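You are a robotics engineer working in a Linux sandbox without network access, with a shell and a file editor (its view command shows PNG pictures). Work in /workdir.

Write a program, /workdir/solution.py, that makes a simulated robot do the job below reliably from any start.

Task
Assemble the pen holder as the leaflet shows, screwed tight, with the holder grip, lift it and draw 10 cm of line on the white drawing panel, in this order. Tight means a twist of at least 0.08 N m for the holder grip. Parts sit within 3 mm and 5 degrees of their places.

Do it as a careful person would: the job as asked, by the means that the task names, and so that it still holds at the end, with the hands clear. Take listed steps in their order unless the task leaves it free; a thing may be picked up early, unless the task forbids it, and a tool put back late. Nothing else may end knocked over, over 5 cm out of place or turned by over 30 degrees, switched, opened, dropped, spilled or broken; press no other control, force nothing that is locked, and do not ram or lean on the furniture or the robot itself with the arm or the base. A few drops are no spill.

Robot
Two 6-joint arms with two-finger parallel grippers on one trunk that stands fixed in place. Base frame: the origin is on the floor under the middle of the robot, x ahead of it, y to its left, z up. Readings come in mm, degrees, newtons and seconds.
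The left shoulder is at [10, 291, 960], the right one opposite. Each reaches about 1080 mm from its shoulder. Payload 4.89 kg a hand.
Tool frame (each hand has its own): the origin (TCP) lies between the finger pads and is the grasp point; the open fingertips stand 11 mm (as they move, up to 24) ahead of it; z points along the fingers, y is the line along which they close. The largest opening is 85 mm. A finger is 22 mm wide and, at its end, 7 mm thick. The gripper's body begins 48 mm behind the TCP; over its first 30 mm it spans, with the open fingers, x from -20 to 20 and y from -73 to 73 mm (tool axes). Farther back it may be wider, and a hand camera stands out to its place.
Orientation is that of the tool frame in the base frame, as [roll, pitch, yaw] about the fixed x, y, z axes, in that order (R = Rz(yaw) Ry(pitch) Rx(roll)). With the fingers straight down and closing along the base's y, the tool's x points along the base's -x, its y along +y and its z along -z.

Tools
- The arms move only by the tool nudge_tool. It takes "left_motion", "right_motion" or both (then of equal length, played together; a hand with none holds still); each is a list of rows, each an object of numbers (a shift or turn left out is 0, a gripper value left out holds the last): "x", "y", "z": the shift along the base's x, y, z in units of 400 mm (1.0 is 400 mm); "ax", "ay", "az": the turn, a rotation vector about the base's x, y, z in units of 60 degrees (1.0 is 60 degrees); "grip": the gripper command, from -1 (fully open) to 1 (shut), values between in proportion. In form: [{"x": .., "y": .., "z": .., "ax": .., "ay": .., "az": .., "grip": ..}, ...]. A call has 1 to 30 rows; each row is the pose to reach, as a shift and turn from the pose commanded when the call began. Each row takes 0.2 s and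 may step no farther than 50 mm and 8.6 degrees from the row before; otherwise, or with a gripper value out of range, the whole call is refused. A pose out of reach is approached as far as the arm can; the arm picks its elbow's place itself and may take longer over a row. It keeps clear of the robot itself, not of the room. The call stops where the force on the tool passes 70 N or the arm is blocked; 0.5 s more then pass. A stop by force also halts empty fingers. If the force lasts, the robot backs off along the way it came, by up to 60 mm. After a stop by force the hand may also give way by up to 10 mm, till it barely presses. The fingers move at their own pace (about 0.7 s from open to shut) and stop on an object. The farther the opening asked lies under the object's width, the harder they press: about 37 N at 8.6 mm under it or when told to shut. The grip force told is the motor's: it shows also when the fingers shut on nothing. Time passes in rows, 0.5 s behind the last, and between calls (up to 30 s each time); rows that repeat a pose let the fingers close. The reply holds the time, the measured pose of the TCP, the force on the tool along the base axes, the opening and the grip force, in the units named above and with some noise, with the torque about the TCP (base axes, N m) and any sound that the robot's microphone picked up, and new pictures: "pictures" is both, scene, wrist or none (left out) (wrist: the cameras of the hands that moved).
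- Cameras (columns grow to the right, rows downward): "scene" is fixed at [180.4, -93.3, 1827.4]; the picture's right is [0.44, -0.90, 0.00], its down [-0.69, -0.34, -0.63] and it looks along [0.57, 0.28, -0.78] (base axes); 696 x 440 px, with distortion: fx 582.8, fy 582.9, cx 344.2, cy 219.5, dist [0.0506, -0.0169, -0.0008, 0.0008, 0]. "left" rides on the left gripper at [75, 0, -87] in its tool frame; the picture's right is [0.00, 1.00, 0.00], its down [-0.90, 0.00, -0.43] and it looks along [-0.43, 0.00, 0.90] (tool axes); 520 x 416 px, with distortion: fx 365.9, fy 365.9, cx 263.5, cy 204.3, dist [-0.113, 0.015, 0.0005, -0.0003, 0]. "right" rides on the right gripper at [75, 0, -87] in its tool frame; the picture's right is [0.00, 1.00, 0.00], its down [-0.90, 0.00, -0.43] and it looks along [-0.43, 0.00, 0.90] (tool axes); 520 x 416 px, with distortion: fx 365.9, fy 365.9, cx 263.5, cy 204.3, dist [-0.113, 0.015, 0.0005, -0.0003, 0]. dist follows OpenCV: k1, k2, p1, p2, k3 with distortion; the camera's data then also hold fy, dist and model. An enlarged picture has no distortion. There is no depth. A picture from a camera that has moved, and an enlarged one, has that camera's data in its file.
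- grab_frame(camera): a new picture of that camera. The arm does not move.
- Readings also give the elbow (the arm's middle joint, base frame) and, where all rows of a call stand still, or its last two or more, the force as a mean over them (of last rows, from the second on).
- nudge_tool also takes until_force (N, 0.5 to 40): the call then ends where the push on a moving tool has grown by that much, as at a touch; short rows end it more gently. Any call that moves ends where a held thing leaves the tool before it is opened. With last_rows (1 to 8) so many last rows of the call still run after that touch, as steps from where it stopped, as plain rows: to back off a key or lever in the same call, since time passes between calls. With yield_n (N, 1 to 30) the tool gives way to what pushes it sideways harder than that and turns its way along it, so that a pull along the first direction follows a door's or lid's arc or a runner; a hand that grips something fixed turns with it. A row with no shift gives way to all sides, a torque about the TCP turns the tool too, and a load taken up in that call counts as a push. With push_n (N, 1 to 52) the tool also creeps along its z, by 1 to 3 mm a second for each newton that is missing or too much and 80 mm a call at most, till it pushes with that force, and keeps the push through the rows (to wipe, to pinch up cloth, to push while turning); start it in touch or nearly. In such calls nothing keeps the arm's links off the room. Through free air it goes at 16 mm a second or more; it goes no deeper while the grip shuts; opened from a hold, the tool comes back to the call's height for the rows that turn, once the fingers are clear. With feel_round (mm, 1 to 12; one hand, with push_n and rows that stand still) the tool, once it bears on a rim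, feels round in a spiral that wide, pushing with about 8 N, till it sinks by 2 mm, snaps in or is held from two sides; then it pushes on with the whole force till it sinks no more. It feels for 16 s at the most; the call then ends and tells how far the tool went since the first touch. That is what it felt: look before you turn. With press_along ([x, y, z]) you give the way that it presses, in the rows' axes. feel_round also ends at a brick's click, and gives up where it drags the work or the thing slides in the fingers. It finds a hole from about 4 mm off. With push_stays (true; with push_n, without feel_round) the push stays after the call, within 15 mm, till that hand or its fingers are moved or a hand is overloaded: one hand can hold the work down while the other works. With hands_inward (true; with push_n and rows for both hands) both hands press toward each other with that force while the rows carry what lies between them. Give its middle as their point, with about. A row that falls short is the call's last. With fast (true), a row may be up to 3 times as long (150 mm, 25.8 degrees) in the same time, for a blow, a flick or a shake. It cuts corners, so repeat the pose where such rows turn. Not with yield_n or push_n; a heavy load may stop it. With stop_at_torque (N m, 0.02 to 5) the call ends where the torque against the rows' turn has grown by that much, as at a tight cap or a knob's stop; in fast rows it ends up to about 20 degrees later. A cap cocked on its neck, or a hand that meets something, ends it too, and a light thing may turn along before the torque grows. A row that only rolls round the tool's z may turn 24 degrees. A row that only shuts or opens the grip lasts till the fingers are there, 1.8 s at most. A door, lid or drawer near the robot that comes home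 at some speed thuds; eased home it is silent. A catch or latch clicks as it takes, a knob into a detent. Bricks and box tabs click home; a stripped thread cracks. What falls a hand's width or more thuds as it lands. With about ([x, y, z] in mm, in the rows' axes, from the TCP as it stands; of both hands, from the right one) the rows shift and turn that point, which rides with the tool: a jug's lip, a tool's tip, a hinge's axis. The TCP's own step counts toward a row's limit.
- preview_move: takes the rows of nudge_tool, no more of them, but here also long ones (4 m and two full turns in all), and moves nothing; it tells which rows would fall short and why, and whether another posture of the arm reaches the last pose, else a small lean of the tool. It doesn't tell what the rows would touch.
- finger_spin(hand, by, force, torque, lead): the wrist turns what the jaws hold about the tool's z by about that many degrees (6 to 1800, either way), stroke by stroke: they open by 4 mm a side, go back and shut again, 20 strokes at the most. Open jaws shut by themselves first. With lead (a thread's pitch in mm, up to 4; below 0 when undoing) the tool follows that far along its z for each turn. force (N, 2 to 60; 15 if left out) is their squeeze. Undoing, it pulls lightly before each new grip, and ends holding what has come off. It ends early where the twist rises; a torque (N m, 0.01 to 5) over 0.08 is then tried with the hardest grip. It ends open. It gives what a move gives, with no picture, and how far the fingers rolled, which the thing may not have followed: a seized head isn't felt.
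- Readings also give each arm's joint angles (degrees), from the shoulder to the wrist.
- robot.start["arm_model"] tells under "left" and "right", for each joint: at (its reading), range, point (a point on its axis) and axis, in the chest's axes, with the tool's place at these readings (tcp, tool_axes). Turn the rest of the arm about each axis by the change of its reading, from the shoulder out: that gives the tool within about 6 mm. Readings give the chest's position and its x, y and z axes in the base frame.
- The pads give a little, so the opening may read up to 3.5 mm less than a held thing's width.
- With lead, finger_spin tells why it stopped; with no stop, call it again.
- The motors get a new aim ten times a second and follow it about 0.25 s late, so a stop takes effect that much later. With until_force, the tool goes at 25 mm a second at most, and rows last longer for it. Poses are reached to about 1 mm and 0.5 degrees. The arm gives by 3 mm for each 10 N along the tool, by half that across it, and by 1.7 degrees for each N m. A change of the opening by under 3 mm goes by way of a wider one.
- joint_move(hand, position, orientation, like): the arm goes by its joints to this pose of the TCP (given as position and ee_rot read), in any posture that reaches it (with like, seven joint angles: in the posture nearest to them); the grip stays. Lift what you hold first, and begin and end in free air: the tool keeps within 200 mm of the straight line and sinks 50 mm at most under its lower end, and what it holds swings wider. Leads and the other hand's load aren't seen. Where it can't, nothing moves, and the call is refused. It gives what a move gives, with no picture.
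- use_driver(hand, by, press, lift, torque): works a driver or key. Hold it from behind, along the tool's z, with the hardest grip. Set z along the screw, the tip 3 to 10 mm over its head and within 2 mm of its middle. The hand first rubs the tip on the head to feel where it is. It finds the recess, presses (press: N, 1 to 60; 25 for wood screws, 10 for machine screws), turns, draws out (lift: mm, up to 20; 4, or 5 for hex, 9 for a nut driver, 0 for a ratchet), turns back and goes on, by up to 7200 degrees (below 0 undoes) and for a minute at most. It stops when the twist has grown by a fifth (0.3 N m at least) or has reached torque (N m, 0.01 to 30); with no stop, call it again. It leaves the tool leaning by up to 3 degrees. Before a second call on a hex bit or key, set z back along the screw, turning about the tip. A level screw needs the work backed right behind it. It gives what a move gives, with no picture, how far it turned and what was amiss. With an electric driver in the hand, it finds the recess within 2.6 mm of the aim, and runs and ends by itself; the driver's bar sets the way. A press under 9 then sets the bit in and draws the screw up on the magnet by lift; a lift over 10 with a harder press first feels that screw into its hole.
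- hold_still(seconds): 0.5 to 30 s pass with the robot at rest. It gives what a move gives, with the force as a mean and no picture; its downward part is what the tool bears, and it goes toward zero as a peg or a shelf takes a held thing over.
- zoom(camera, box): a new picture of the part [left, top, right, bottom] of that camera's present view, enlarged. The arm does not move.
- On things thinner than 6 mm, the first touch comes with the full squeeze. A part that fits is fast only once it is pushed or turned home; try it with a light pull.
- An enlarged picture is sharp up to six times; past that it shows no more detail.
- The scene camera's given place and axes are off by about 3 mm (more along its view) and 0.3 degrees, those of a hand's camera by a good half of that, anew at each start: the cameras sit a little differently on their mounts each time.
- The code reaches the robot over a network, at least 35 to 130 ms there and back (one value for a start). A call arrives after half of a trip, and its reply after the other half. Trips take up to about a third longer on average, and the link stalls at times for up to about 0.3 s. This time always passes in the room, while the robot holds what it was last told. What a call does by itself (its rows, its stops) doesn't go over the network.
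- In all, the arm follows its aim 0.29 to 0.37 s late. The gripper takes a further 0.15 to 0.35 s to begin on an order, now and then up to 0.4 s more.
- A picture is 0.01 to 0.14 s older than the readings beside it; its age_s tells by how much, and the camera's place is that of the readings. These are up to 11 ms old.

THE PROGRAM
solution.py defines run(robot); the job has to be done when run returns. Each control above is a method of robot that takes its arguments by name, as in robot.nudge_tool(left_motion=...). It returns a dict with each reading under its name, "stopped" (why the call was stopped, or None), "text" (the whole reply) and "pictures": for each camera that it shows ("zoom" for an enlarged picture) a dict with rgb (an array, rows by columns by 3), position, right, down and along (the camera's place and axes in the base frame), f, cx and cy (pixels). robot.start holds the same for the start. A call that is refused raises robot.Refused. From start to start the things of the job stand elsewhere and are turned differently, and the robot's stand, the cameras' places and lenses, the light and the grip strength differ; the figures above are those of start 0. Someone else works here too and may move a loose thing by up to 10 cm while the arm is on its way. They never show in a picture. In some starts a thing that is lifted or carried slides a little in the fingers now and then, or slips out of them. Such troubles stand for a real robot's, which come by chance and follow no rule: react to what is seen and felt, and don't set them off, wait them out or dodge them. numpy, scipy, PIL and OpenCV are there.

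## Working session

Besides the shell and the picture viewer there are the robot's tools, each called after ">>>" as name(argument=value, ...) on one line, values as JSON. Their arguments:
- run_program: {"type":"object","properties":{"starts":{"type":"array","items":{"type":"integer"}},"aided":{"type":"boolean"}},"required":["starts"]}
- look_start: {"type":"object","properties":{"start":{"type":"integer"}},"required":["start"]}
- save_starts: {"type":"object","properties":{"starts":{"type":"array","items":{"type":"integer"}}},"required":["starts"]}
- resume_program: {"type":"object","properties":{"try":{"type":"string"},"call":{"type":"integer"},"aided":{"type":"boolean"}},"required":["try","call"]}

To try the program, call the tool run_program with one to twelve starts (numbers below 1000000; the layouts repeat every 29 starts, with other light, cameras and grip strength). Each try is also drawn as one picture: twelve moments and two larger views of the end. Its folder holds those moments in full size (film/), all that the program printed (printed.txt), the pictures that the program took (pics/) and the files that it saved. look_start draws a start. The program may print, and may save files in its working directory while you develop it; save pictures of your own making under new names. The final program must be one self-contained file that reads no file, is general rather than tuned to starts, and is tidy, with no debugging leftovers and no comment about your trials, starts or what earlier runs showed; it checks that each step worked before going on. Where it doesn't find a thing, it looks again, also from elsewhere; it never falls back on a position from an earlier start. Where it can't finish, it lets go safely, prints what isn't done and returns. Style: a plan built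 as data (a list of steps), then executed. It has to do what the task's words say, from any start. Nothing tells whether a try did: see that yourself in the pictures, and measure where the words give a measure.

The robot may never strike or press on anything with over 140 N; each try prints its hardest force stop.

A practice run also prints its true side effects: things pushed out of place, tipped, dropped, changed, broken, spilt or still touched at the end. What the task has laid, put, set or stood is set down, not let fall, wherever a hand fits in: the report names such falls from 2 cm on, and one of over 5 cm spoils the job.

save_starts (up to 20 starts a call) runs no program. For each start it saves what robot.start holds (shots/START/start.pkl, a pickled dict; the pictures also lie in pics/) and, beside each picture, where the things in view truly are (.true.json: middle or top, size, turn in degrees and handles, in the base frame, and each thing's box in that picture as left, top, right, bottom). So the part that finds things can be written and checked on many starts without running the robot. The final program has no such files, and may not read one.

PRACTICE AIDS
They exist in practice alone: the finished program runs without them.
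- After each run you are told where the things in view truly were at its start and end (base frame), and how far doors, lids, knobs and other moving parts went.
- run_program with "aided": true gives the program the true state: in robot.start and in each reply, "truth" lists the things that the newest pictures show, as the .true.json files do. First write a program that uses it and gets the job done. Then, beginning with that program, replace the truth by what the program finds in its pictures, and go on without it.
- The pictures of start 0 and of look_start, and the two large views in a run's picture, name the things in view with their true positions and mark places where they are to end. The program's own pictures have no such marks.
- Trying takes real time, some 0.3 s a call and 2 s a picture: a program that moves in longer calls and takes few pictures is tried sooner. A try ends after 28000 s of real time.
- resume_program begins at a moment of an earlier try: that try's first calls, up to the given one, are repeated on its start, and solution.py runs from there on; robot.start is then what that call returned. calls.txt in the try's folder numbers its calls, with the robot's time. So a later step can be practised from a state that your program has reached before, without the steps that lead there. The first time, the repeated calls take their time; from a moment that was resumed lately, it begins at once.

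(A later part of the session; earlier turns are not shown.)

```bash
cd /workdir; cat src/40_cell.py src/50_look.py
```

```text
# ---------------------------------------------------------------- holds

@dataclass
class Hold:
    """How a hand holds a part: the part's pose in the tool frame, and whether a leaning hand has its camera on top."""
    part: Part
    pose: tuple
    camera_up: bool = False

    @property
    def tilt(self):
        """The fingers' lean from straight down when the part is upright."""
        return angle_between(self.pose[1][:, 2], -UP)

    def fits(self, opening):
        return opening > self.part.width - 3.6

    def hand_for(self, point, heading):
        """The hand's pose that stands the part upright on a point."""
        R = lean(heading, 0, self.camera_up)
        R = swing(R @ self.pose[1][:, 2], UP) @ R
        return point - R @ self.pose[0], R

    def free_length(self):
        """How far the part can go into the barrel before the fingers meet its rim."""
        points = placed(inverse(self.pose), pad(self.part.width))
        return points[np.hypot(points[:, 0], points[:, 1]) < self.part.width * 0.71, 2].min(initial=self.part.length)

    def bearing_length(self):
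        """The length along which the pads bear on the part."""
        points = placed(inverse(self.pose), pad(self.part.width))
        heights = points[(np.abs(points[:, 0]) < 0.5) & (points[:, 2] < self.part.length), 2]
        return np.ptp(heights) if len(heights) else 0.0

    def stand_off(self):
        """Where the part has to hang, from the barrel's mouth at heading 0, for the hand's camera to see both."""
        rim, options = ring(8.3, 0), []
        for short, height in ((32, 12), (45, 12), (0, 22), (-15, 22), (60, 12), (-15, 35)):
            hand = self.hand_for(np.array([-short, 0, height]), 0)
            eye, axes = compose(hand, (CAMERA_AT, CAMERA_AXES))
            rays = rim + np.linspace(0, 0.7, 50)[:, None, None] * (eye - rim)
            hiders = Body(gripper(self.part.width), hand), Body(self.part.pieces, compose(hand, self.pose))
            seen = (np.min([body.distance(rays) for body in hiders], (0, 1)) > 1) & (unit(rim - eye) @ axes[:, 2] > 0.9)
            options.append((seen.sum(), np.array([-short, 0, height])))
        return max(options, key=lambda option: option[0])[1]


def working_grasps(part, pose):
    """The grasps with which a part can be stood upright, each as its drawback, the hand's pose and the hold."""
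    liked_tilt, liked_camera = (0, False) if part is HOLDER else (33, True)
    likes = [part.turned(pose, turn("y", over) @ turn("z", spin))
             for over in (0, 180)[:1 + part.reversible] for spin in range(0, 360, 90 if part.square else 10)]
    for tilt, camera_up, beyond in itertools.product(TILTS, (True, False), {10.0, part.depth}):
        hand = lean(0, tilt, camera_up)
        across = np.array([beyond - (pad(part.width) @ hand[0]).max(), 0, 0])
        height = part.free - Hold(part, inverse((across, hand))).free_length()
        hold = Hold(part, inverse((across + height * UP, hand)), camera_up)
        if hold.bearing_length() > 4:
            frailty = 3 * max(0, 7 - hold.bearing_length()) + 10 - beyond
            drawback = frailty + abs(tilt - liked_tilt) / 3 + 15 * (camera_up != liked_camera)
            yield from ((drawback, compose(like, inverse(hold.pose)), hold) for like in likes)


def passing_grasps(part, pose):
    """The grasps that serve to move a part aside. A small round part may be taken askew, as it swings into line."""
    handle, axes = placed(pose, part.handle), pose[1]
    lying = abs(axes[2, 2]) < 0.7
    for tilt, camera_up, aside in itertools.product((0, 15, 30, 45), (True, False), (0, 5, -5)):
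        hand = lean(bearing(axes[:, 2 if lying else 0]), tilt, camera_up)
        points = pad(part.width) @ hand.T
        level = points[np.abs(points[:, 2] - points[:, 2].min() - part.depth) < 0.5].mean(0)
        grasp = (aside * unit(hand[:, 0] * [1, 1, 0]) + part.width / 2 * hand[:, 1] - level, hand)
        for spin in range(0, 360, 10 if part.reversible else 90 if part is GRIP else 180):
            pick = compose((handle, turn("z", spin)), grasp)
            swung = compose((handle, turn("z", spin * part.reversible)), (pose[0] - handle, axes))
            askew = abs(np.sin(np.radians(spin))) * (lying and part.reversible)
            yield 25 * askew + 2 * abs(aside) + tilt / 5, pick, Hold(part, compose(inverse(pick), swung), camera_up)


def shortfall(margin, wanted):
    """The cost of having less room than wanted; forbidding where there is none."""
    return max(0.0, wanted - margin) * 2 + (1000 if margin < 0 else 0)


@dataclass
class Grasp:
    """A planned grasp. Its heading is that for the part's use; it has none if it only serves to lay the part down better."""
    cost: float = 1000.0
    arm: Arm = None
    pick: tuple = None
    opening: float = None
    hold: Hold = None
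    heading: float = None


# ---------------------------------------------------------------- the cell

class Cell:
    """The two arms, what they have seen so far, and moves that keep clear of it."""

    def __init__(self, robot):
        readings = dict(robot.start)
        self.right, self.left = Arm(robot, "right", readings), Arm(robot, "left", readings)
        self.homes = {self.right: (np.array([480.0, -150, 1270]), lean(15, 25, False)),
                      self.left: (np.array([480.0, 200, 1270]), lean(-15, 25, False))}
        self.fixtures = self.barrel = self.board = self.panel = self.topmost = self.holder = self.lane = None
        self.waiting, self.loose, self.left_at = [REFILL, GRIP, WEIGHT, SPACER], {}, {}

    @property
    def mouth(self):
        return self.barrel.pose[0]

    @property
    def table(self):
        return self.mouth[2] - MOUTH_HEIGHT

    def other(self, arm):
        return self.left if arm is self.right else self.right

    def seat(self, part):
        return self.mouth + part.seat * UP

    def supports(self):
        """The table and the flat things on it."""
        return [body for body in (Body(STAND, self.barrel.pose), self.board, self.panel) if body]

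    def bodies(self, but=None):
        """All that is known to stand on the table, less a part."""
        parts = [Body(part.pieces, pose) for part, pose in self.loose.items() if part is not but]
        return self.supports() + parts + ([] if but is HOLDER else [self.barrel])

    def mounted(self):
        """What sticks out of the barrel's mouth."""
        return [] if WEIGHT in self.waiting else [Body(WEIGHT.pieces, (self.seat(WEIGHT), np.eye(3)))]

    def floor(self, near, part):
        """Points of the table round a place, close enough to find a part on, lifted onto the flat things that cover them."""
        points = around(np.array([*near[:2], self.table]), SEARCH_REACH, max(1.5, part.length / 30))
        for height in (PANEL_HEIGHT, STAND_HEIGHT, BOARD_HEIGHT):
            raised_points = points * [1, 1, 0] + (self.table + height) * UP
            covered = np.min([body.distance(raised_points - 2.5 * UP) for body in self.supports()], 0) < 0.5
            points[covered] = raised_points[covered]
        return points

    def margin(self, arm, pose):
        """How many mm an arm has to spare at a pose, as to its reach, its joints, the fixtures and the other arm."""
        def links(corners):
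            return np.vstack([np.linspace(*corners[:2], 6), corners[2], np.linspace(*corners[3:], 5)])

        other = self.other(arm)
        joints, slack, corners = arm.kinematics.solve(pose)
        travel = np.delete(np.minimum(joints - arm.kinematics.range[:, 0], arm.kinematics.range[:, 1] - joints), 2)
        points, radii = links(corners), np.array([75.0] * 6 + [60, 55, 60, 70, 60, 25])
        apart = np.linalg.norm(points[:, None] - links(other.kinematics.solve(other.aim)[2]), axis=2) - radii[:, None] - radii
        return min(slack - 15, 4 * (travel.min() - 2), 3 * (55 - abs(joints[5] - 90)), apart.min(),
                   (self.fixtures.distance(points) - radii)[:9].min())

    def room(self, points, but=None):
        """How far some points keep from all that stands on the table."""
        return min(body.distance(points).min() for body in self.bodies(but))

    def travel(self, arm, goal):
        """Go to a pose by a way that passes over everything on the table."""
        hanging = [piece.hull() for piece in (*gripper(arm.opening), CAMERA)]
        if arm.hold:
            hanging += [placed(arm.hold.pose, piece.skin()[0]) for piece in arm.hold.part.pieces]
        drop = max(-(np.vstack(hanging) @ R[2]).min() for _, R in arm.line(arm.aim, goal) + [arm.aim])
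        level = self.mouth[2] + drop + (-62 if arm.hold and arm.hold.part is HOLDER else 32)
        start, end, home = (raised(pose, max(0.0, level - pose[0][2])) for pose in (arm.aim, goal, self.homes[arm]))
        routes = []
        for stops in ([arm.aim, start, end, goal], [arm.aim, start, home, end, goal]):
            routes.append([pose for a, b in zip(stops, stops[1:]) for pose in arm.line(a, b)])
            if min(self.margin(arm, pose) for pose in routes[-1]) > -5:
                break
        route = max(routes, key=lambda poses: min(self.margin(arm, pose) for pose in poses))
        if not arm.follow(route + [goal]):
            raise Mishap(f"the {arm.side} arm was stopped on its way: {arm.readings['stopped']}")

    def park(self, arm):
        if np.linalg.norm(arm.aim[0] - self.homes[arm][0]) > 10:
            self.travel(arm, self.homes[arm])

    def look_at(self, arm, point, reach, side=0.0, back=5.0, distance=290.0):
        """Take a picture of a point from above, so many degrees to one side of the arm's way there and back along it."""
        heading, options = arm.heading_to(point), []
        for more, yaw, camera_up in itertools.product((0, 10, 20, 30), (-45, -25, 10, 25, 45), (True, False)):
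            sight = -turn("z", heading) @ turn("x", -side) @ turn("y", -back - more) @ UP
            R = lean(heading + yaw, 17, camera_up)
            R = swing(R @ CAMERA_AXES @ [0, -0.12, 1], sight) @ R
            pose = (point - distance * sight - R @ CAMERA_AT, R)
            options.append((more + abs(arm.roll(pose) - arm.roll(arm.aim)) / 15 + shortfall(self.margin(arm, pose), 15), pose))
        cost, pose = min(options, key=lambda option: option[0])
        if cost < 1000:
            self.travel(arm, pose)
        return arm.look(point, reach)

    def watch_mouth(self, arm, heading):
        """Bring a camera to look at the barrel's mouth from the side, as nearly along a heading as it can."""
        options = []
        for off, rise in itertools.product((0, 10, -10, 20, -20, 35, -35), (8, 16)):
            R = lean(heading + off, 64.5 - rise, False)
            pose = (self.mouth + 5 * UP - R @ (260 * CAMERA_AXES[:, 2] + CAMERA_AT), R)
            options.append((abs(off) + rise + shortfall(self.margin(arm, pose), 10), pose))
        goal = min(options, key=lambda option: option[0])[1]
        if np.linalg.norm(goal[0] - arm.aim[0]) > 50 or angle_between(goal[1][:, 0], arm.aim[1][:, 0]) > 25:
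            self.travel(arm, goal)

    def peer_in(self):
        """Pictures of the barrel's mouth from straight above and from the side."""
        heading = self.right.heading_to(self.mouth) + 10
        R = lean(heading, 35)
        self.watch_mouth(self.left, heading - 90)
        self.travel(self.right, (self.mouth + 195 * UP - R @ CAMERA_AT, R))
        return [self.right.look(self.mouth, 26), self.left.look(self.mouth + 5 * UP, 34)]

    def best_heading(self, arm, hold, points, headings=None):
        """What speaks against the best heading for standing a held part on each of the points, and that heading."""
        direct, bulk = arm.heading_to(points[0]), np.vstack([piece.hull() for piece in (*gripper(0)[-2:], CAMERA)])
        options = []
        for heading in direct + np.arange(-60, 61, 10) if headings is None else headings:
            hands = [hold.hand_for(point, heading) for point in points]
            margin = min(self.margin(arm, hand) for hand in hands)
            if margin > 0 and hold.tilt > 40:
                margin = min(margin, self.room(np.vstack([placed(hand, bulk) for hand in hands]), hold.part))
            options.append((abs((heading - direct + 170) % 360 - 180) / 5 + shortfall(margin, 15), heading))
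        return min(options)

    def best_rest(self, arm, hold):
        """What speaks against the best way to set a held part down on the free front of the table, and the hand's pose for it."""
        part, (foot, axes) = hold.part, hold.pose
        spots = [np.array([*self.mouth[:2] + (-215, aside), self.table]) for aside in (-40, 60, -140)]
        spot = max(spots, key=lambda spot: min(90.0, self.room(spot + 14 * UP + ring(30, 0), part)))
        handy = unit(UP + 0.6 * unit(((self.left if part is HOLDER else self.right).kinematics.base - spot) * [1, 1, 0]))
        plumb = axes[:, 2] if abs(axes[1, 2]) < 0.7 else axes[:, 0]
        hull = np.vstack([piece.hull() for piece in (*gripper(part.width), CAMERA)])
        skin = placed(hold.pose, np.vstack([piece.skin()[0] for piece in part.pieces]))
        options = []
        for down in (sign * way for sign in (1, -1) for way in (plumb, unit(np.cross(plumb, [0, 1, 0])))):
            level = swing(turn("y", 180) @ down, -UP) @ turn("y", 180)
            fall = max(0.0, (skin @ level[2]).min() - (hull @ level[2]).min() + 1)
            height = fall - (skin @ level[2]).min()
            risk = 4 * fall + 300 * (abs(down @ axes[:, 2]) > 0.7 and not part.stands)
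            for yaw in range(0, 360 if down[2] > 0.3 else 0, 15):
                R = turn("z", yaw) @ level
                hand = (spot + height * UP - R @ (foot + axes @ part.middle) * [1, 1, 0], R)
                awkward = min(angle_between(sign * R @ axes[:, 2], handy) for sign in (1, -1)[:1 + part.reversible])
                margin = min(self.margin(arm, raised(hand, up)) for up in (0, 150))
                options.append((risk + awkward / 2 + shortfall(margin, 25), hand))
        return min(options, key=lambda option: option[0])

    def plan_grasp(self, arm, part, pose, goals=None):
        """The best grasp on a part for standing it on the goal points; without these, for laying it down better."""
        skin = placed(pose, np.vstack([piece.skin()[0] for piece in part.pieces]))
        skin = skin[np.linalg.norm(skin - placed(pose, part.handle), axis=1) < 22]
        options = [(drawback + shortfall(min(self.margin(arm, raised(pick, up)) for up in (0, HOVER, 150)), 15), pick, hold)
                   for drawback, pick, hold in (working_grasps if goals else passing_grasps)(part, pose) if pick[1][2, 2] < -0.5]
        best, uses = Grasp(), {}
        for cost, pick, hold in sorted(options, key=lambda option: option[0]):
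            if cost > best.cost:
                break
            key = np.round(placed(hold.pose, np.array([0 * UP, 100 * UP]))).astype(int).tobytes()
            if key not in uses:
                uses[key] = self.best_heading(arm, hold, goals) if goals else (self.best_rest(arm, hold)[0], None)
            effort, heading = uses[key]
            cost += effort + (abs(arm.roll(pick) - arm.roll(hold.hand_for(goals[0], heading))) / 15 if goals else 0)
            opening = max(part.width, 2 * np.abs((skin - pick[0]) @ pick[1][:, 1]).max()) + JAW_ROOM
            if cost < best.cost:
                hull = placed(pick, np.vstack([piece.hull() for piece in (*gripper(opening), CAMERA)]))
                cost += shortfall(4 * self.room(hull + np.array([0, 8, 16, 30, 45, 60, 90, 120])[:, None, None] * UP, part), 16)
            if cost < best.cost:
                best = Grasp(cost, arm, pick, opening, hold, heading)
        return best

# ---------------------------------------------------------------- looking

def survey(cell):
    """Find the barrel and the parts board with both hand cameras, from further places if need be."""
    arms = (cell.left, cell.right)
    for shift in LOOKOUTS:
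        for arm in arms:
            lookout = (cell.homes[arm][0] + shift, cell.homes[arm][1])
            if cell.barrel:
                cell.travel(arm, lookout)
            else:
                arm.move(lookout, rest=1, opening=FULL_OPENING)
                arm.calibrate()
        views = [arm.look() for arm in arms]
        barrel = find_barrel(views)
        if barrel.merit > 0.6:
            board = find_board(views, barrel.body.pose[0] + (BOARD_HEIGHT - MOUTH_HEIGHT) * UP, 400)
            if board.merit > 0.65:
                cell.barrel, cell.board = barrel.body, board.body
                cell.fixtures = cell.fixtures or Body(FIXTURES, barrel.body.pose)
                panel = find_slab(PANEL, range(0, 180, 6), views[:1], cell.mouth + (PANEL_HEIGHT - MOUTH_HEIGHT) * UP, 400)
                cell.panel = panel.body if panel.edge > 0.4 else cell.panel
                return
    raise Mishap("the barrel and the parts board are not to be seen")


def sight_mouth(cell, views, hiders=()):
    """Fit the barrel anew in two views, and bring the second camera in line with the first."""
    above, beside = views
    both = fit(cell.barrel, views, [2.5, 2.5, 1.5, 0, 0, 0], hiders=hiders)
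    if both.edge < 0.55:
        return False
    cell.barrel = fit(both.body, [above], [0.7, 0.7, 0, 0, 0, 0], hiders=hiders, blurs=(0.5, 0.25)).body
    seen = fit(cell.barrel, [beside], [0.7, 0.5, 0, 0, 0, 0], (cell.mouth, beside.camera[1]), hiders, (0.5, 0.25)).body
    beside.camera = (beside.camera[0] + cell.mouth - seen.pose[0], beside.camera[1])
    return True


def sight_on_barrel(cell, part):
    """The pose of a part that is in or on the barrel, or of the holder in its stand; None if it is not there."""
    above, beside = views = cell.peer_in()
    if sunk_part(cell.mouth, above) is part:
        return cell.seat(part), np.eye(3)
    hiders = [] if part is HOLDER else [cell.barrel]
    guesses = [Body(part.pieces, (cell.mouth + (top - part.length) * UP, turn("z", yaw)))
               for top in (6, 17, 27, 37) for yaw in range(0, 90 if part.square else 1, 30)]
    matches = [fit(guess, views, [1.5, 1.5, 3, 2, 2, 12], (cell.mouth, np.eye(3)), hiders) for guess in guesses]
    match = best_of(match for match in matches if match.body.pose[0][2] + part.length > cell.mouth[2] + 2.5)
    side = match.body and fit(match.body, [beside], [0.3, 0.3, 0.3, 0, 0, 0], hiders=hiders, blurs=(0.5,))
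    return match.body.pose if side and side.edge > 0.4 and side.colour > 0.3 else None


def seated(cell, part, pose):
    """Whether a part, if it was seen, sits in its place; the grip may be screwed down further."""
    if pose is None:
        return False
    excess = pose[0][2] - cell.seat(part)[2]
    upright = angle_between(pose[1][:, 2], UP) < 4 or not part.square
    return upright and -2.5 - THREAD_LENGTH * (part is GRIP) < excess < 2.5


def confirm(cell, arm, part, views, floor):
    """The pose of a part, if the views show it on that floor and an enlarged picture bears this out."""
    others = cell.bodies(but=part)
    for match in find_part(part, views, floor, others)[:5]:
        if match.merit < 0.55:
            break
        middle = placed(match.body.pose, part.middle)
        close = arm.look(middle, 12 + part.length * 0.6)
        match = refine(part, match.body.pose, [*views, close], others)
        check = fit(match.body, [close], [0.5, 0.5, 0, 0, 0, 1], hiders=others, blurs=(0.5, 0.25))
        if check.edge > 0.55 and check.merit > 0.8:
            pose = match.body.pose
            if part is not GRIP:
                return pose
            further = (cell.look_at(arm, middle, 27, side, back) for side, back in ((0, 38), (38, 5), (-38, 5)))
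            for view in itertools.chain([close], further):
                if upright := screw_side_up(pose, view, others):
                    return upright
    return None


def note_neighbours(cell, part, views, spot):
    """Bring up to date where the other loose parts stand round a spot."""
    others = [other for other in cell.waiting if other is not part]
    cell.loose = {other: pose for other, pose in cell.loose.items()
                  if other in others and np.abs(pose[0] - spot)[:2].max() > SEARCH_REACH}
    for other in others:
        if other not in cell.loose:
            match = best_of(find_part(other, views, cell.floor(spot, other), cell.bodies()))
            if match.edge > 0.45 and match.merit > 0.8:
                cell.loose[other] = match.body.pose


def locate(cell, part, attempt):
    """Find a part: first where it was left, then on the board, then all over the table."""
    likely = cell.left_at.get(part, cell.board.pose[0])
    spots = cell.mouth + grid([-260, -70, 120], np.arange(-380, 381, 190), [0])
    spots = [likely, likely, cell.board.pose[0], *sorted(spots, key=lambda spot: np.linalg.norm(spot - likely))]
    for number, spot in enumerate(spots):
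        spot = np.array([*spot[:2], cell.table + 25])
        arm = cell.left if spot[1] > cell.mouth[1] + (-60 if part is HOLDER else 60) else cell.right
        if np.linalg.norm((cell.other(arm).aim[0] - spot)[:2]) < 230:
            cell.park(cell.other(arm))
        views = [cell.look_at(arm, spot, SEARCH_REACH + part.length / 4, side) for side in SIDES[(attempt + number) % len(SIDES)]]
        if np.linalg.norm(spot - cell.board.pose[0]) < 110:
            board = find_board(views, cell.board.pose[0], 120)
            cell.board = board.body if board.merit > 0.65 else cell.board
        note_neighbours(cell, part, views, spot)
        if pose := confirm(cell, arm, part, views, cell.floor(spot, part)):
            return pose
    raise Mishap(f"the {part.name} is not to be seen")


def sight_hold(arm, views):
    """Fit the held part between the fingers, allowing for its having slid there."""
    part, hand = arm.hold.part, arm.pose
    body = Body(part.pieces, compose(hand, arm.hold.pose))
    pivot = (placed(body.pose, part.handle), hand[1])
    match = best_of(fit(body, views, [slide, 0.4, slide, 0.6, swivel, 0.6], pivot, [arm.hand], blurs)
                    for slide, swivel, blurs in ((1.5, 3, (1.5, 0.8, 0.4, 0.25)), (5, 14, (4, 2.5, 1.5, 0.8, 0.4, 0.25))))
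    if match.edge < 0.45:
        raise Mishap(f"the {part.name} does not sit in the fingers as it should")
    arm.hold.pose = compose(inverse(hand), match.body.pose)


def sight_panel(cell):
    """Find the drawing panel from above, and give that view."""
    arm = cell.left
    for shift in LOOKOUTS:
        if cell.panel:
            view = cell.look_at(arm, cell.panel.pose[0], 150, distance=360)
            panel = fit(cell.panel, [view], [4, 4, 0, 0, 0, 1.5], blurs=(4, 2, 0.8))
            if panel.edge > 0.5:
                cell.panel = panel.body
                return view
        cell.travel(arm, (cell.homes[arm][0] + shift, cell.homes[arm][1]))
        panel = find_slab(PANEL, range(0, 180, 6), [arm.look()], cell.mouth + (PANEL_HEIGHT - MOUTH_HEIGHT) * UP, 400)
        cell.panel = panel.body if panel.edge > 0.4 else None
    raise Mishap("the drawing panel is not to be seen")


def line_is_drawn(cell):
    length = drawn_length(cell.lane, cell.look_at(cell.left, cell.lane.mean(0), 85))
    print(f"The line measures {length} mm.")
    return length > LINE_NEEDED
```

```bash
cd /workdir; cat src/55_handle.py src/60_steps.py src/90_plan.py dev/debug.py
```

```text
# ---------------------------------------------------------------- handling

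def pick_up(cell, grasp, pose):
    """Look once more at a part that lies at a pose, grasp it and lift it."""
    arm, hold, part = grasp.arm, grasp.hold, grasp.hold.part
    cell.travel(arm, raised(grasp.pick, HOVER))
    handle = placed(pose, part.handle)
    view = arm.look(handle, 20 + part.length / 4)
    seen = fit(Body(part.pieces, pose), [view], [1.5, 1.5, 0, 0, 0, 2], (handle, np.eye(3)), cell.bodies(but=part))
    cell.left_at[part] = handle
    if seen.edge < 0.5:
        raise Mishap(f"the {part.name} is no longer where it was seen")
    pick = compose(seen.body.pose, compose(inverse(pose), grasp.pick))
    arm.grip(grasp.opening)
    if not (arm.move(raised(pick, 30), step=20) and arm.settle(raised(pick, 30), within=0.7)):
        raise Mishap(f"the way to the {part.name} is blocked")
    if not arm.move(raised(arm.aim, pick[0][2] - arm.pose[0][2]), step=5, rest=1, until_force=6):
        if arm.pose[0][2] > pick[0][2] + 2.5:
            raise Mishap(f"the fingers met something beside the {part.name}")
        arm.move(raised(arm.aim, 1.0))
    arm.grip(0)
    if not hold.fits(arm.opening) or arm.opening > grasp.opening - JAW_ROOM + 2.5:
        raise Mishap(f"the fingers did not get hold of the {part.name}")
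    slip = (pick[0] - arm.pose[0]) @ arm.pose[1]
    arm.hold = replace(hold, pose=(hold.pose[0] + slip * [1, 0, 1], hold.pose[1]))
    if not arm.move(raised(arm.aim, 50), step=15):
        raise Mishap(f"the {part.name} does not come free")


def let_go(arm):
    """Open the fingers a little, draw them up, and open them wide."""
    arm.hold = None
    arm.grip(min(arm.opening + JAW_ROOM, FULL_OPENING))
    arm.move(raised(arm.aim, 50), step=20)
    arm.grip(FULL_OPENING)


def set_down(cell, arm):
    """Lay the held part on the free front of the table."""
    cell.park(cell.other(arm))
    hand = cell.best_rest(arm, arm.hold)[1]
    cell.travel(arm, raised(hand, 30))
    arm.move(raised(hand, -1), step=4, rest=1, until_force=4)
    cell.left_at[arm.hold.part] = placed(compose(arm.pose, arm.hold.pose), arm.hold.part.middle)
    let_go(arm)


def take(cell, arm, part, goals, attempt, pose=None):
    """Pick up a part so that it can be stood on the goal points, laying it down better first if need be.

    Gives the heading at which to bring it there."""
    for _ in range(4):
        pose = pose or locate(cell, part, attempt)
        grasp = cell.plan_grasp(arm, part, pose, goals)
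        if grasp.cost > 70:
            cell.park(cell.other(arm))
            grasp = cell.plan_grasp(arm, part, pose, goals)
        if grasp.cost > 90:
            cell.park(arm)
            grasp = min(grasp, *(cell.plan_grasp(hand, part, pose) for hand in (arm, cell.other(arm))), key=lambda plan: plan.cost)
        if grasp.arm is None:
            raise Mishap(f"no hand can get at the {part.name}")
        pick_up(cell, grasp, pose)
        if grasp.heading is not None:
            return grasp.heading
        set_down(cell, grasp.arm)
        pose = None
    raise Mishap(f"the {part.name} does not come to lie well")


def line_up(cell, heading):
    """Hold the part upright beside the mouth, and measure both in the same two pictures. Gives the heading to go on with."""
    arm, part = cell.right, cell.right.hold.part
    for _ in range(4):
        if cell.margin(arm, arm.hold.hand_for(cell.mouth, heading)) < 0:
            heading = cell.best_heading(arm, arm.hold, [cell.mouth, cell.mouth + 40 * UP])[1]
        cell.watch_mouth(cell.left, heading - 90)
        short = cell.mouth + turn("z", heading) @ arm.hold.stand_off()
        goal = arm.hold.hand_for(short, heading)
        if np.linalg.norm(goal[0] - arm.aim[0]) > 60:
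            cell.travel(arm, goal)
        else:
            arm.move(goal, step=15, rest=1)
        between, reach = (short + cell.mouth) / 2, 22 + np.linalg.norm(short - cell.mouth) / 2
        views = [arm.look(between + min(part.length, 60) / 2 * UP, reach), cell.left.look(between + 6 * UP, reach)]
        if not sight_mouth(cell, views, [*cell.mounted(), arm.hand, Body(part.pieces, compose(arm.pose, arm.hold.pose))]):
            survey(cell)
            continue
        sight_hold(arm, views)
        foot, attitude = compose(arm.pose, arm.hold.pose)
        if angle_between(attitude[:, 2], UP) < 4 and np.linalg.norm(foot - short) < 6:
            return heading
    raise Mishap(f"the {part.name} cannot be lined up with the barrel")


def lower_in(cell, heading):
    """Lower the held part into the mouth; where it meets the rim, try again a little aside."""
    arm, part = cell.right, cell.right.hold.part
    for attempt in range(8):
        afresh = attempt in (0, 2, 5)
        if afresh:
            heading = line_up(cell, heading)
        depth = 2 - part.seat if part is GRIP else min(arm.hold.free_length() - 0.5, -part.seat)
        enough = -1.8 - part.seat if part is GRIP else min(max(depth - 2, 1.5), 40)
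        if depth < 2:
            raise Mishap(f"too little of the {part.name} stands out of the fingers")
        aside = 0.8 * turn("z", 144 * attempt)[:, 0] * (not afresh)
        arm.settle(arm.hold.hand_for(cell.mouth + aside + (8 if part is GRIP else 3) * UP, heading))
        foot = compose(arm.pose, arm.hold.pose)[0]
        arm.move(raised(arm.aim, cell.mouth[2] - depth - foot[2]), step=4, rest=1, until_force=5)
        reached = cell.mouth[2] - compose(arm.pose, arm.hold.pose)[0][2]
        if reached > enough:
            return
        arm.move(raised(arm.aim, reached + 10), step=10)
    raise Mishap(f"the {part.name} does not go onto the barrel")


def plan_strokes(cell, arm):
    """The least tilt at which an arm can turn the grip by over a quarter, with the lowest and highest heading for that."""
    direct, hub = arm.heading_to(cell.mouth), cell.mouth + 25 * UP
    for tilt in (0, 12, 20, 28, 36):
        def clear(heading):
            return all(cell.margin(arm, (hub + height * UP, lean(heading, tilt, False))) > 3 for height in (0, 45))

        low, high = (list(itertools.takewhile(clear, direct + sign * np.arange(0, 145, 5))) for sign in (-1, 1))
        if low and high[-1] - low[-1] >= 100:
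            return tilt, low[-1], high[-1]
    raise Failed("no arm can turn the grip")


def tighten(arm, wrench, heading, low, rest):
    """Turn on in small steps till the twist stands at the tight mark. Gives the heading reached, and whether it does."""
    for heading in np.arange(heading, max(heading - 24, low - 4), -1.5):
        arm.move(wrench(heading), rest=2)
        if arm.torque[2] - rest > TIGHT:
            return heading, True
    return heading, False


def turn_grip(cell, pose):
    """Turn the grip clockwise, stroke by stroke, till it is tight. True if it has become so."""
    arm = cell.left
    cell.watch_mouth(cell.right, cell.right.heading_to(cell.mouth) + 10)
    tilt, low, high = plan_strokes(cell, arm)
    yaw, foot, turned, tight = bearing(pose[1][:, 0]), pose[0][2], 0.0, False
    start = high - (high - yaw) % 90

    def wrench(heading, sinking=True):
        height = max(foot - sinking * (start - heading) / 360 * THREAD_PITCH, cell.seat(GRIP)[2] - THREAD_LENGTH)
        return np.array([*cell.mouth[:2], height + 9 + fingertip(GRIP.width) * np.cos(np.radians(tilt))]), lean(heading, tilt, False)

    cell.travel(arm, raised(wrench(start), 45))
    arm.grip(GRIP.width * 2.1)
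    arm.move(wrench(start), step=5, until_force=6)
    while not tight and turned < 6 * 360:
        arm.settle(wrench(start), within=0.7)
        arm.grip(GRIP.width - 3)
        if abs(arm.opening - GRIP.width) > 3:
            raise Mishap("the fingers did not get hold of the grip")
        rest, headings = arm.torque[2], np.linspace(start, low, int((start - low) / 5) + 2)
        yaw = low
        if not arm.follow([wrench(heading) for heading in headings[1:]], stop_at_torque=0.1):
            yaw = min(np.arange(start, low, -0.5), key=lambda heading: np.abs(wrench(heading)[1] - arm.aim[1]).sum())
            yaw, tight = tighten(arm, wrench, yaw, low, rest)
        arm.grip(GRIP.width * 2.1)
        turned, foot = turned + start - yaw, foot - (start - yaw) / 360 * THREAD_PITCH
        start = high - (high - yaw) % 90
        if not tight:
            arm.follow([wrench(heading, False) for heading in np.linspace(yaw, start, int(abs(start - yaw) / 8) + 2)[1:]])
    let_go(arm)
    return tight


def take_holder(cell, points, attempt):
    """Pick up the holder by its grip, from its stand or from where it has fallen, for standing it on the points."""
    pose = sight_on_barrel(cell, HOLDER) if attempt else cell.holder
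    cell.watch_mouth(cell.right, cell.right.heading_to(cell.mouth) + 10)
    return take(cell, cell.left, HOLDER, [*points, cell.seat(HOLDER), cell.seat(HOLDER) + 70 * UP], attempt, pose)


def stand_holder(cell):
    """Put the held holder back into its stand, its square collar turned as it sat there."""
    arm, seat = cell.left, cell.seat(HOLDER)

    def hand_for(height, twist):
        askew = bearing(cell.holder[1][:, 0]) - bearing(compose(arm.hold.hand_for(seat, 0), arm.hold.pose)[1][:, 0])
        heading = cell.best_heading(arm, arm.hold, [seat, seat + 70 * UP], askew + twist + np.arange(0, 360, 90))[1]
        return arm.hold.hand_for(seat + height * UP, heading)

    def short():
        return compose(arm.pose, arm.hold.pose)[0][2] - seat[2]

    cell.watch_mouth(cell.right, cell.right.heading_to(cell.mouth) + 10)
    for tries_left, twist in reversed(list(enumerate((1.5, -1, 4, 1.5)))):
        cell.travel(arm, hand_for(72, twist))
        sight_hold(arm, [arm.look(seat + 150 * UP, 55), cell.right.look(seat + 130 * UP, 85)])
        arm.move(hand_for(72, twist))
        arm.settle(hand_for(58, twist))
        arm.move(raised(arm.aim, -59), step=4, rest=1, until_force=7)
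        if 3 < short() < 45:
            arm.follow([arm.aim] * 3, push_n=8, feel_round=2.5, press_along=[0, 0, -1])
        if short() < (3 if tries_left else 30):
            return let_go(arm)
    raise Mishap("the holder does not go back into its stand")


# ---------------------------------------------------------------- the steps

def find_work(cell, attempt):
    """Find the barrel and the parts board, and take the place and height of the barrel's mouth from close by."""
    survey(cell)
    if not sight_mouth(cell, cell.peer_in()):
        raise Mishap("the barrel's mouth cannot be made out")


def put_in(cell, attempt, part):
    """Fetch a part and lower it into the barrel, or the grip onto it."""
    pose = sight_on_barrel(cell, part) if attempt else None
    if not seated(cell, part, pose):
        lower_in(cell, take(cell, cell.right, part, [cell.mouth, cell.mouth + 40 * UP], attempt, pose))
        let_go(cell.right)
        cell.left_at[part] = cell.mouth
        pose = sight_on_barrel(cell, part)
        if not seated(cell, part, pose):
            raise Mishap(f"the {part.name} is not in its place")
    cell.waiting, cell.topmost = [other for other in cell.waiting if other is not part], pose


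def screw_on(cell, attempt):
    """Screw the grip down till it is tight, and see that it has come home."""
    if attempt:
        put_in(cell, attempt, GRIP)
    tight = turn_grip(cell, cell.topmost)
    cell.holder = sight_on_barrel(cell, HOLDER)
    if not (tight and seated(cell, HOLDER, cell.holder)):
        raise Mishap("the grip does not screw home")


def draw_line(cell, attempt):
    """Lift the holder by its grip, draw a line on clean paper, stand the holder back, and measure the line."""
    arm = cell.left
    if cell.lane is not None and line_is_drawn(cell):
        return
    view = sight_panel(cell)
    start, end = lane = free_lane(cell.panel, view)
    heading = take_holder(cell, [start, end, start + 90 * UP], attempt)
    cell.travel(arm, arm.hold.hand_for(start + 25 * UP, heading))
    sight_hold(arm, [arm.look(start + 100 * UP, 55)])
    arm.move(arm.hold.hand_for(start + 10 * UP, heading), step=10)
    if arm.move(raised(arm.aim, -25), step=1.0, until_force=2):
        raise Mishap("the tip does not meet the panel")
    touch, cell.lane = raised(arm.pose, 1.3), lane
    arm.move(touch, rest=1)
    arm.move((touch[0] + end - start, touch[1]), step=4.5, rest=1)
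    arm.move(raised(arm.aim, 20), step=10)
    stand_holder(cell)
    if not line_is_drawn(cell):
        raise Mishap("the line is too short")


def secure_holder(cell, attempt):
    """See that the holder stands in its stand, and bring it there if it does not."""
    for _ in range(3):
        if seated(cell, HOLDER, sight_on_barrel(cell, HOLDER)):
            return
        take_holder(cell, [], attempt + 1)
        stand_holder(cell)
    raise Mishap("the holder does not stay in its stand")


def clear_hands(cell, attempt):
    for arm in sorted((cell.left, cell.right), key=lambda arm: -arm.aim[0][2]):
        cell.park(arm)


def free_hands(cell):
    """Note what has slipped, put down what is still held, and draw the fingers up, open."""
    for arm in (cell.left, cell.right):
        if arm.hold and not arm.hold.fits(arm.opening):
            cell.left_at[arm.hold.part] = placed(compose(arm.pose, arm.hold.pose), arm.hold.part.middle)
            arm.hold = None
        if arm.hold:
            set_down(cell, arm)
        elif arm.opening < FULL_OPENING - 5:
            let_go(arm)


# ---------------------------------------------------------------- the plan

PLAN = [
    ("find the barrel and the parts", find_work, ()),
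    ("put the refill into the barrel", put_in, (REFILL,)),
    ("put the spacer into the barrel", put_in, (SPACER,)),
    ("put the weight into the barrel", put_in, (WEIGHT,)),
    ("set the grip on the barrel", put_in, (GRIP,)),
    ("screw the grip tight", screw_on, ()),
    ("lift the holder and draw the line", draw_line, ()),
    ("leave the holder in its stand", secure_holder, ()),
    ("take the hands away", clear_hands, ()),
]
ATTEMPTS = 4


def carry_out(cell, action, arguments):
    """Do one step, and begin it again with free hands after a mishap."""
    for attempt in range(ATTEMPTS):
        try:
            free_hands(cell)
            return action(cell, attempt, *arguments)
        except Mishap as mishap:
            print(f"Mishap: {mishap}.")
    raise Failed(f"{ATTEMPTS} attempts failed")


def run(robot):
    cell = Cell(robot)
    for number, (name, action, arguments) in enumerate(PLAN):
        try:
            carry_out(cell, action, arguments)
        except Failed as failure:
            print(f"Stopped: {failure}. Not done: {'; '.join(step[0] for step in PLAN[number:])}.")
            with contextlib.suppress(Failed):
                carry_out(cell, clear_hands, ())
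            return
    print("All done.")


# ======== dev only
import pickle, time, sys, os
_G = globals(); _n = [0]; _cells = []
def _ov(view, bodies, hiders=()):
    im = np.ascontiguousarray(view.rgb[..., ::-1].astype(np.uint8))
    for b in bodies:
        for v, pts, n, l in Outline(b, [view], hiders).edges:
            for q in view.pixels(placed(b.pose, pts)):
                cv2.circle(im, tuple(int(round(x * 16)) for x in q), 16, (0, 255, 0), -1, cv2.LINE_AA, 4)
    return im
def _save(tag, views, bodies):
    _n[0] += 1
    ims = [_ov(v, bodies)[:416] for v in views]
    cv2.imwrite('ov_%02d_%s.jpg' % (_n[0], tag), np.hstack(ims))
_log = open('log.txt', 'w')
def L(*a):
    t = _cells[0].right.readings['time'] if _cells else 0
    print('%.0f' % t, *[np.round(x, 2).tolist() if isinstance(x, np.ndarray) else round(float(x), 2) if isinstance(x, (float, np.floating)) else x for x in a], file=_log, flush=True)
def _wrap(name, after, owner=None):
    f = getattr(owner, name) if owner else _G[name]
    def g(*a, **k):
        r = f(*a, **k); after(r, *a, **k); return r
    setattr(owner, name, g) if owner else _G.__setitem__(name, g)
_wrap('__init__', lambda r, self, robot: _cells.append(self), Cell)
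def _truth(name):
    for t in _cells[0].right.readings.get('truth') or []:
        if name.replace('holder', 'barrel') in t['name'] and 'board' not in t['name']: return t['centre'], t['tilt']
def _fit(r, body, views, spread, *a, **k):
    who = sys._getframe(2).f_code.co_name
    if who == '<genexpr>': who = sys._getframe(4).f_code.co_name
    if who not in ('refine', 'find_slab', 'find_board', 'find_barrel', '<listcomp>') and not (who == 'sight_on_barrel' and len(views) > 1):
        L('  fit', who, 'e', r.edge, 'c', r.colour, 'moved', r.body.pose[0] - body.pose[0], 'tilt', angle_between(r.body.pose[1][:, 2], UP))
        if who not in ('sight_mouth', 'sight_hold', 'calibrate'): _save(who, views, [r.body])
_wrap('fit', _fit)
_wrap('find_part', lambda r, part, *a: L('find_part', part.name, [(np.round(placed(m.body.pose, part.middle)).tolist(), round(angle_between(m.body.pose[1][:, 2], UP)), round(float(m.edge), 2), round(float(m.colour), 2)) for m in r[:4]]))
_wrap('find_board', lambda r, *a: L('board', r.body.pose[0] if r.body else None, r.edge, r.colour))
_wrap('find_barrel', lambda r, *a: L('barrel', r.body.pose[0] if r.body else None, r.edge, r.colour))
_wrap('sight_mouth', lambda r, cell, *a: L('mouth', r, cell.mouth))
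def _sh(r, arm, views, *a):
    pose = compose(arm.pose, arm.hold.pose)
    L('hold', arm.hold.part.name, 'foot', pose[0], 'centre', placed(pose, arm.hold.part.middle), 'tilt', angle_between(pose[1][:, 2], UP), 'true', _truth(arm.hold.part.name))
    _save('hold', views, [Body(arm.hold.part.pieces, pose), _cells[0].barrel])
_wrap('sight_hold', _sh)
_wrap('plan_grasp', lambda r, cell, arm, part, *a: L('grasp', part.name, arm.side, 'cost', r.cost, *(() if r.arm is None else ('at', r.pick[0], 'z', r.pick[1][:, 2], 'tilt', r.hold.tilt, r.hold.camera_up, 'heading', r.heading, 'margin', cell.margin(arm, r.pick), 'open', r.opening))), Cell)
def _fol(r, arm, poses, opening=None, **o):
    if not r or o: L('  follow', arm.side, r, arm.readings['stopped'], 'short by', poses[-1][0] - arm.pose[0], 'F', arm.force, 'T', arm.torque, 'w', arm.opening, o)
_wrap('follow', _fol, Arm)
_wrap('settle', lambda r, arm, goal, **k: L('  settled', arm.pose[0] - goal[0]), Arm)
_wrap('grip', lambda r, arm, w: L('  grip', w, arm.opening) if w < 1 else None, Arm)
_fi = Failed.__init__
def _finit(self, *a): L('RAISE', *a); _fi(self, *a)
Failed.__init__ = _finit
_wrap('plan_strokes', lambda r, *a: L('strokes', *r))
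_wrap('tighten', lambda r, arm, w, h, low, rest: L('tighten from', h, 'to', *r, 'rest', rest, 'T', arm.torque))
_wrap('sight_on_barrel', lambda r, cell, part: L('seated', part.name, r and (round(r[0][2] - cell.seat(part)[2], 1), round(angle_between(r[1][:, 2], UP), 1), round(bearing(r[1][:, 0]), 1)), 'true', _truth(part.name)))
_wrap('locate', lambda r, cell, part, *a: L('located', part.name, placed(r, part.middle), 'axis', r[1][:, 2], 'true', _truth(part.name)))
_wrap('set_down', lambda r, cell, arm: L('set down', {p.name: v.round().tolist() for p, v in cell.left_at.items()}))
_wrap('sunk_part', lambda r, m, v: L('  sunk', r and r.name, np.median(v.sample('rgb', m + np.array([ring(4.3, -25), ring(1.0, -25)])), 1).round(), v.rgb.max()))
_wrap('free_lane', lambda r, *a: L('lane', r))
_wrap('find_slab', lambda r, pieces, *a: L('panel', r.body.pose[0] if r.body else None, r.edge, r.colour) if pieces is PANEL else None)
_wrap('move', lambda r, arm, goal, **k: L('  twist', arm.torque[2]) if k.get('rest') == 2 else None, Arm)
_dump = []
def _keep(tag, views, **extra):
    _dump.append(dict(tag=tag, views=[dict(rgb=v.rgb.astype(np.uint8), f=v.focal, middle=v.middle, camera=v.camera, hand=v.hand.pose, opening=2 * (v.hand.pieces[0].at[1] - 3.75)) for v in views],
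                      mouth=_cells[0].mouth, waiting=[p.name for p in _cells[0].waiting], balance={a.side: a.balance for a in (_cells[0].left, _cells[0].right)}, truth=_cells[0].right.readings.get('truth'), **extra))
    pickle.dump(_dump, open('dump.pkl', 'wb'))
_wrap('peer_in', lambda r, cell: _keep('peer', r), Cell)
_wrap('note_neighbours', lambda r, cell, part, views, spot: _keep('pair', views, spot=spot, board=cell.board.pose))
```

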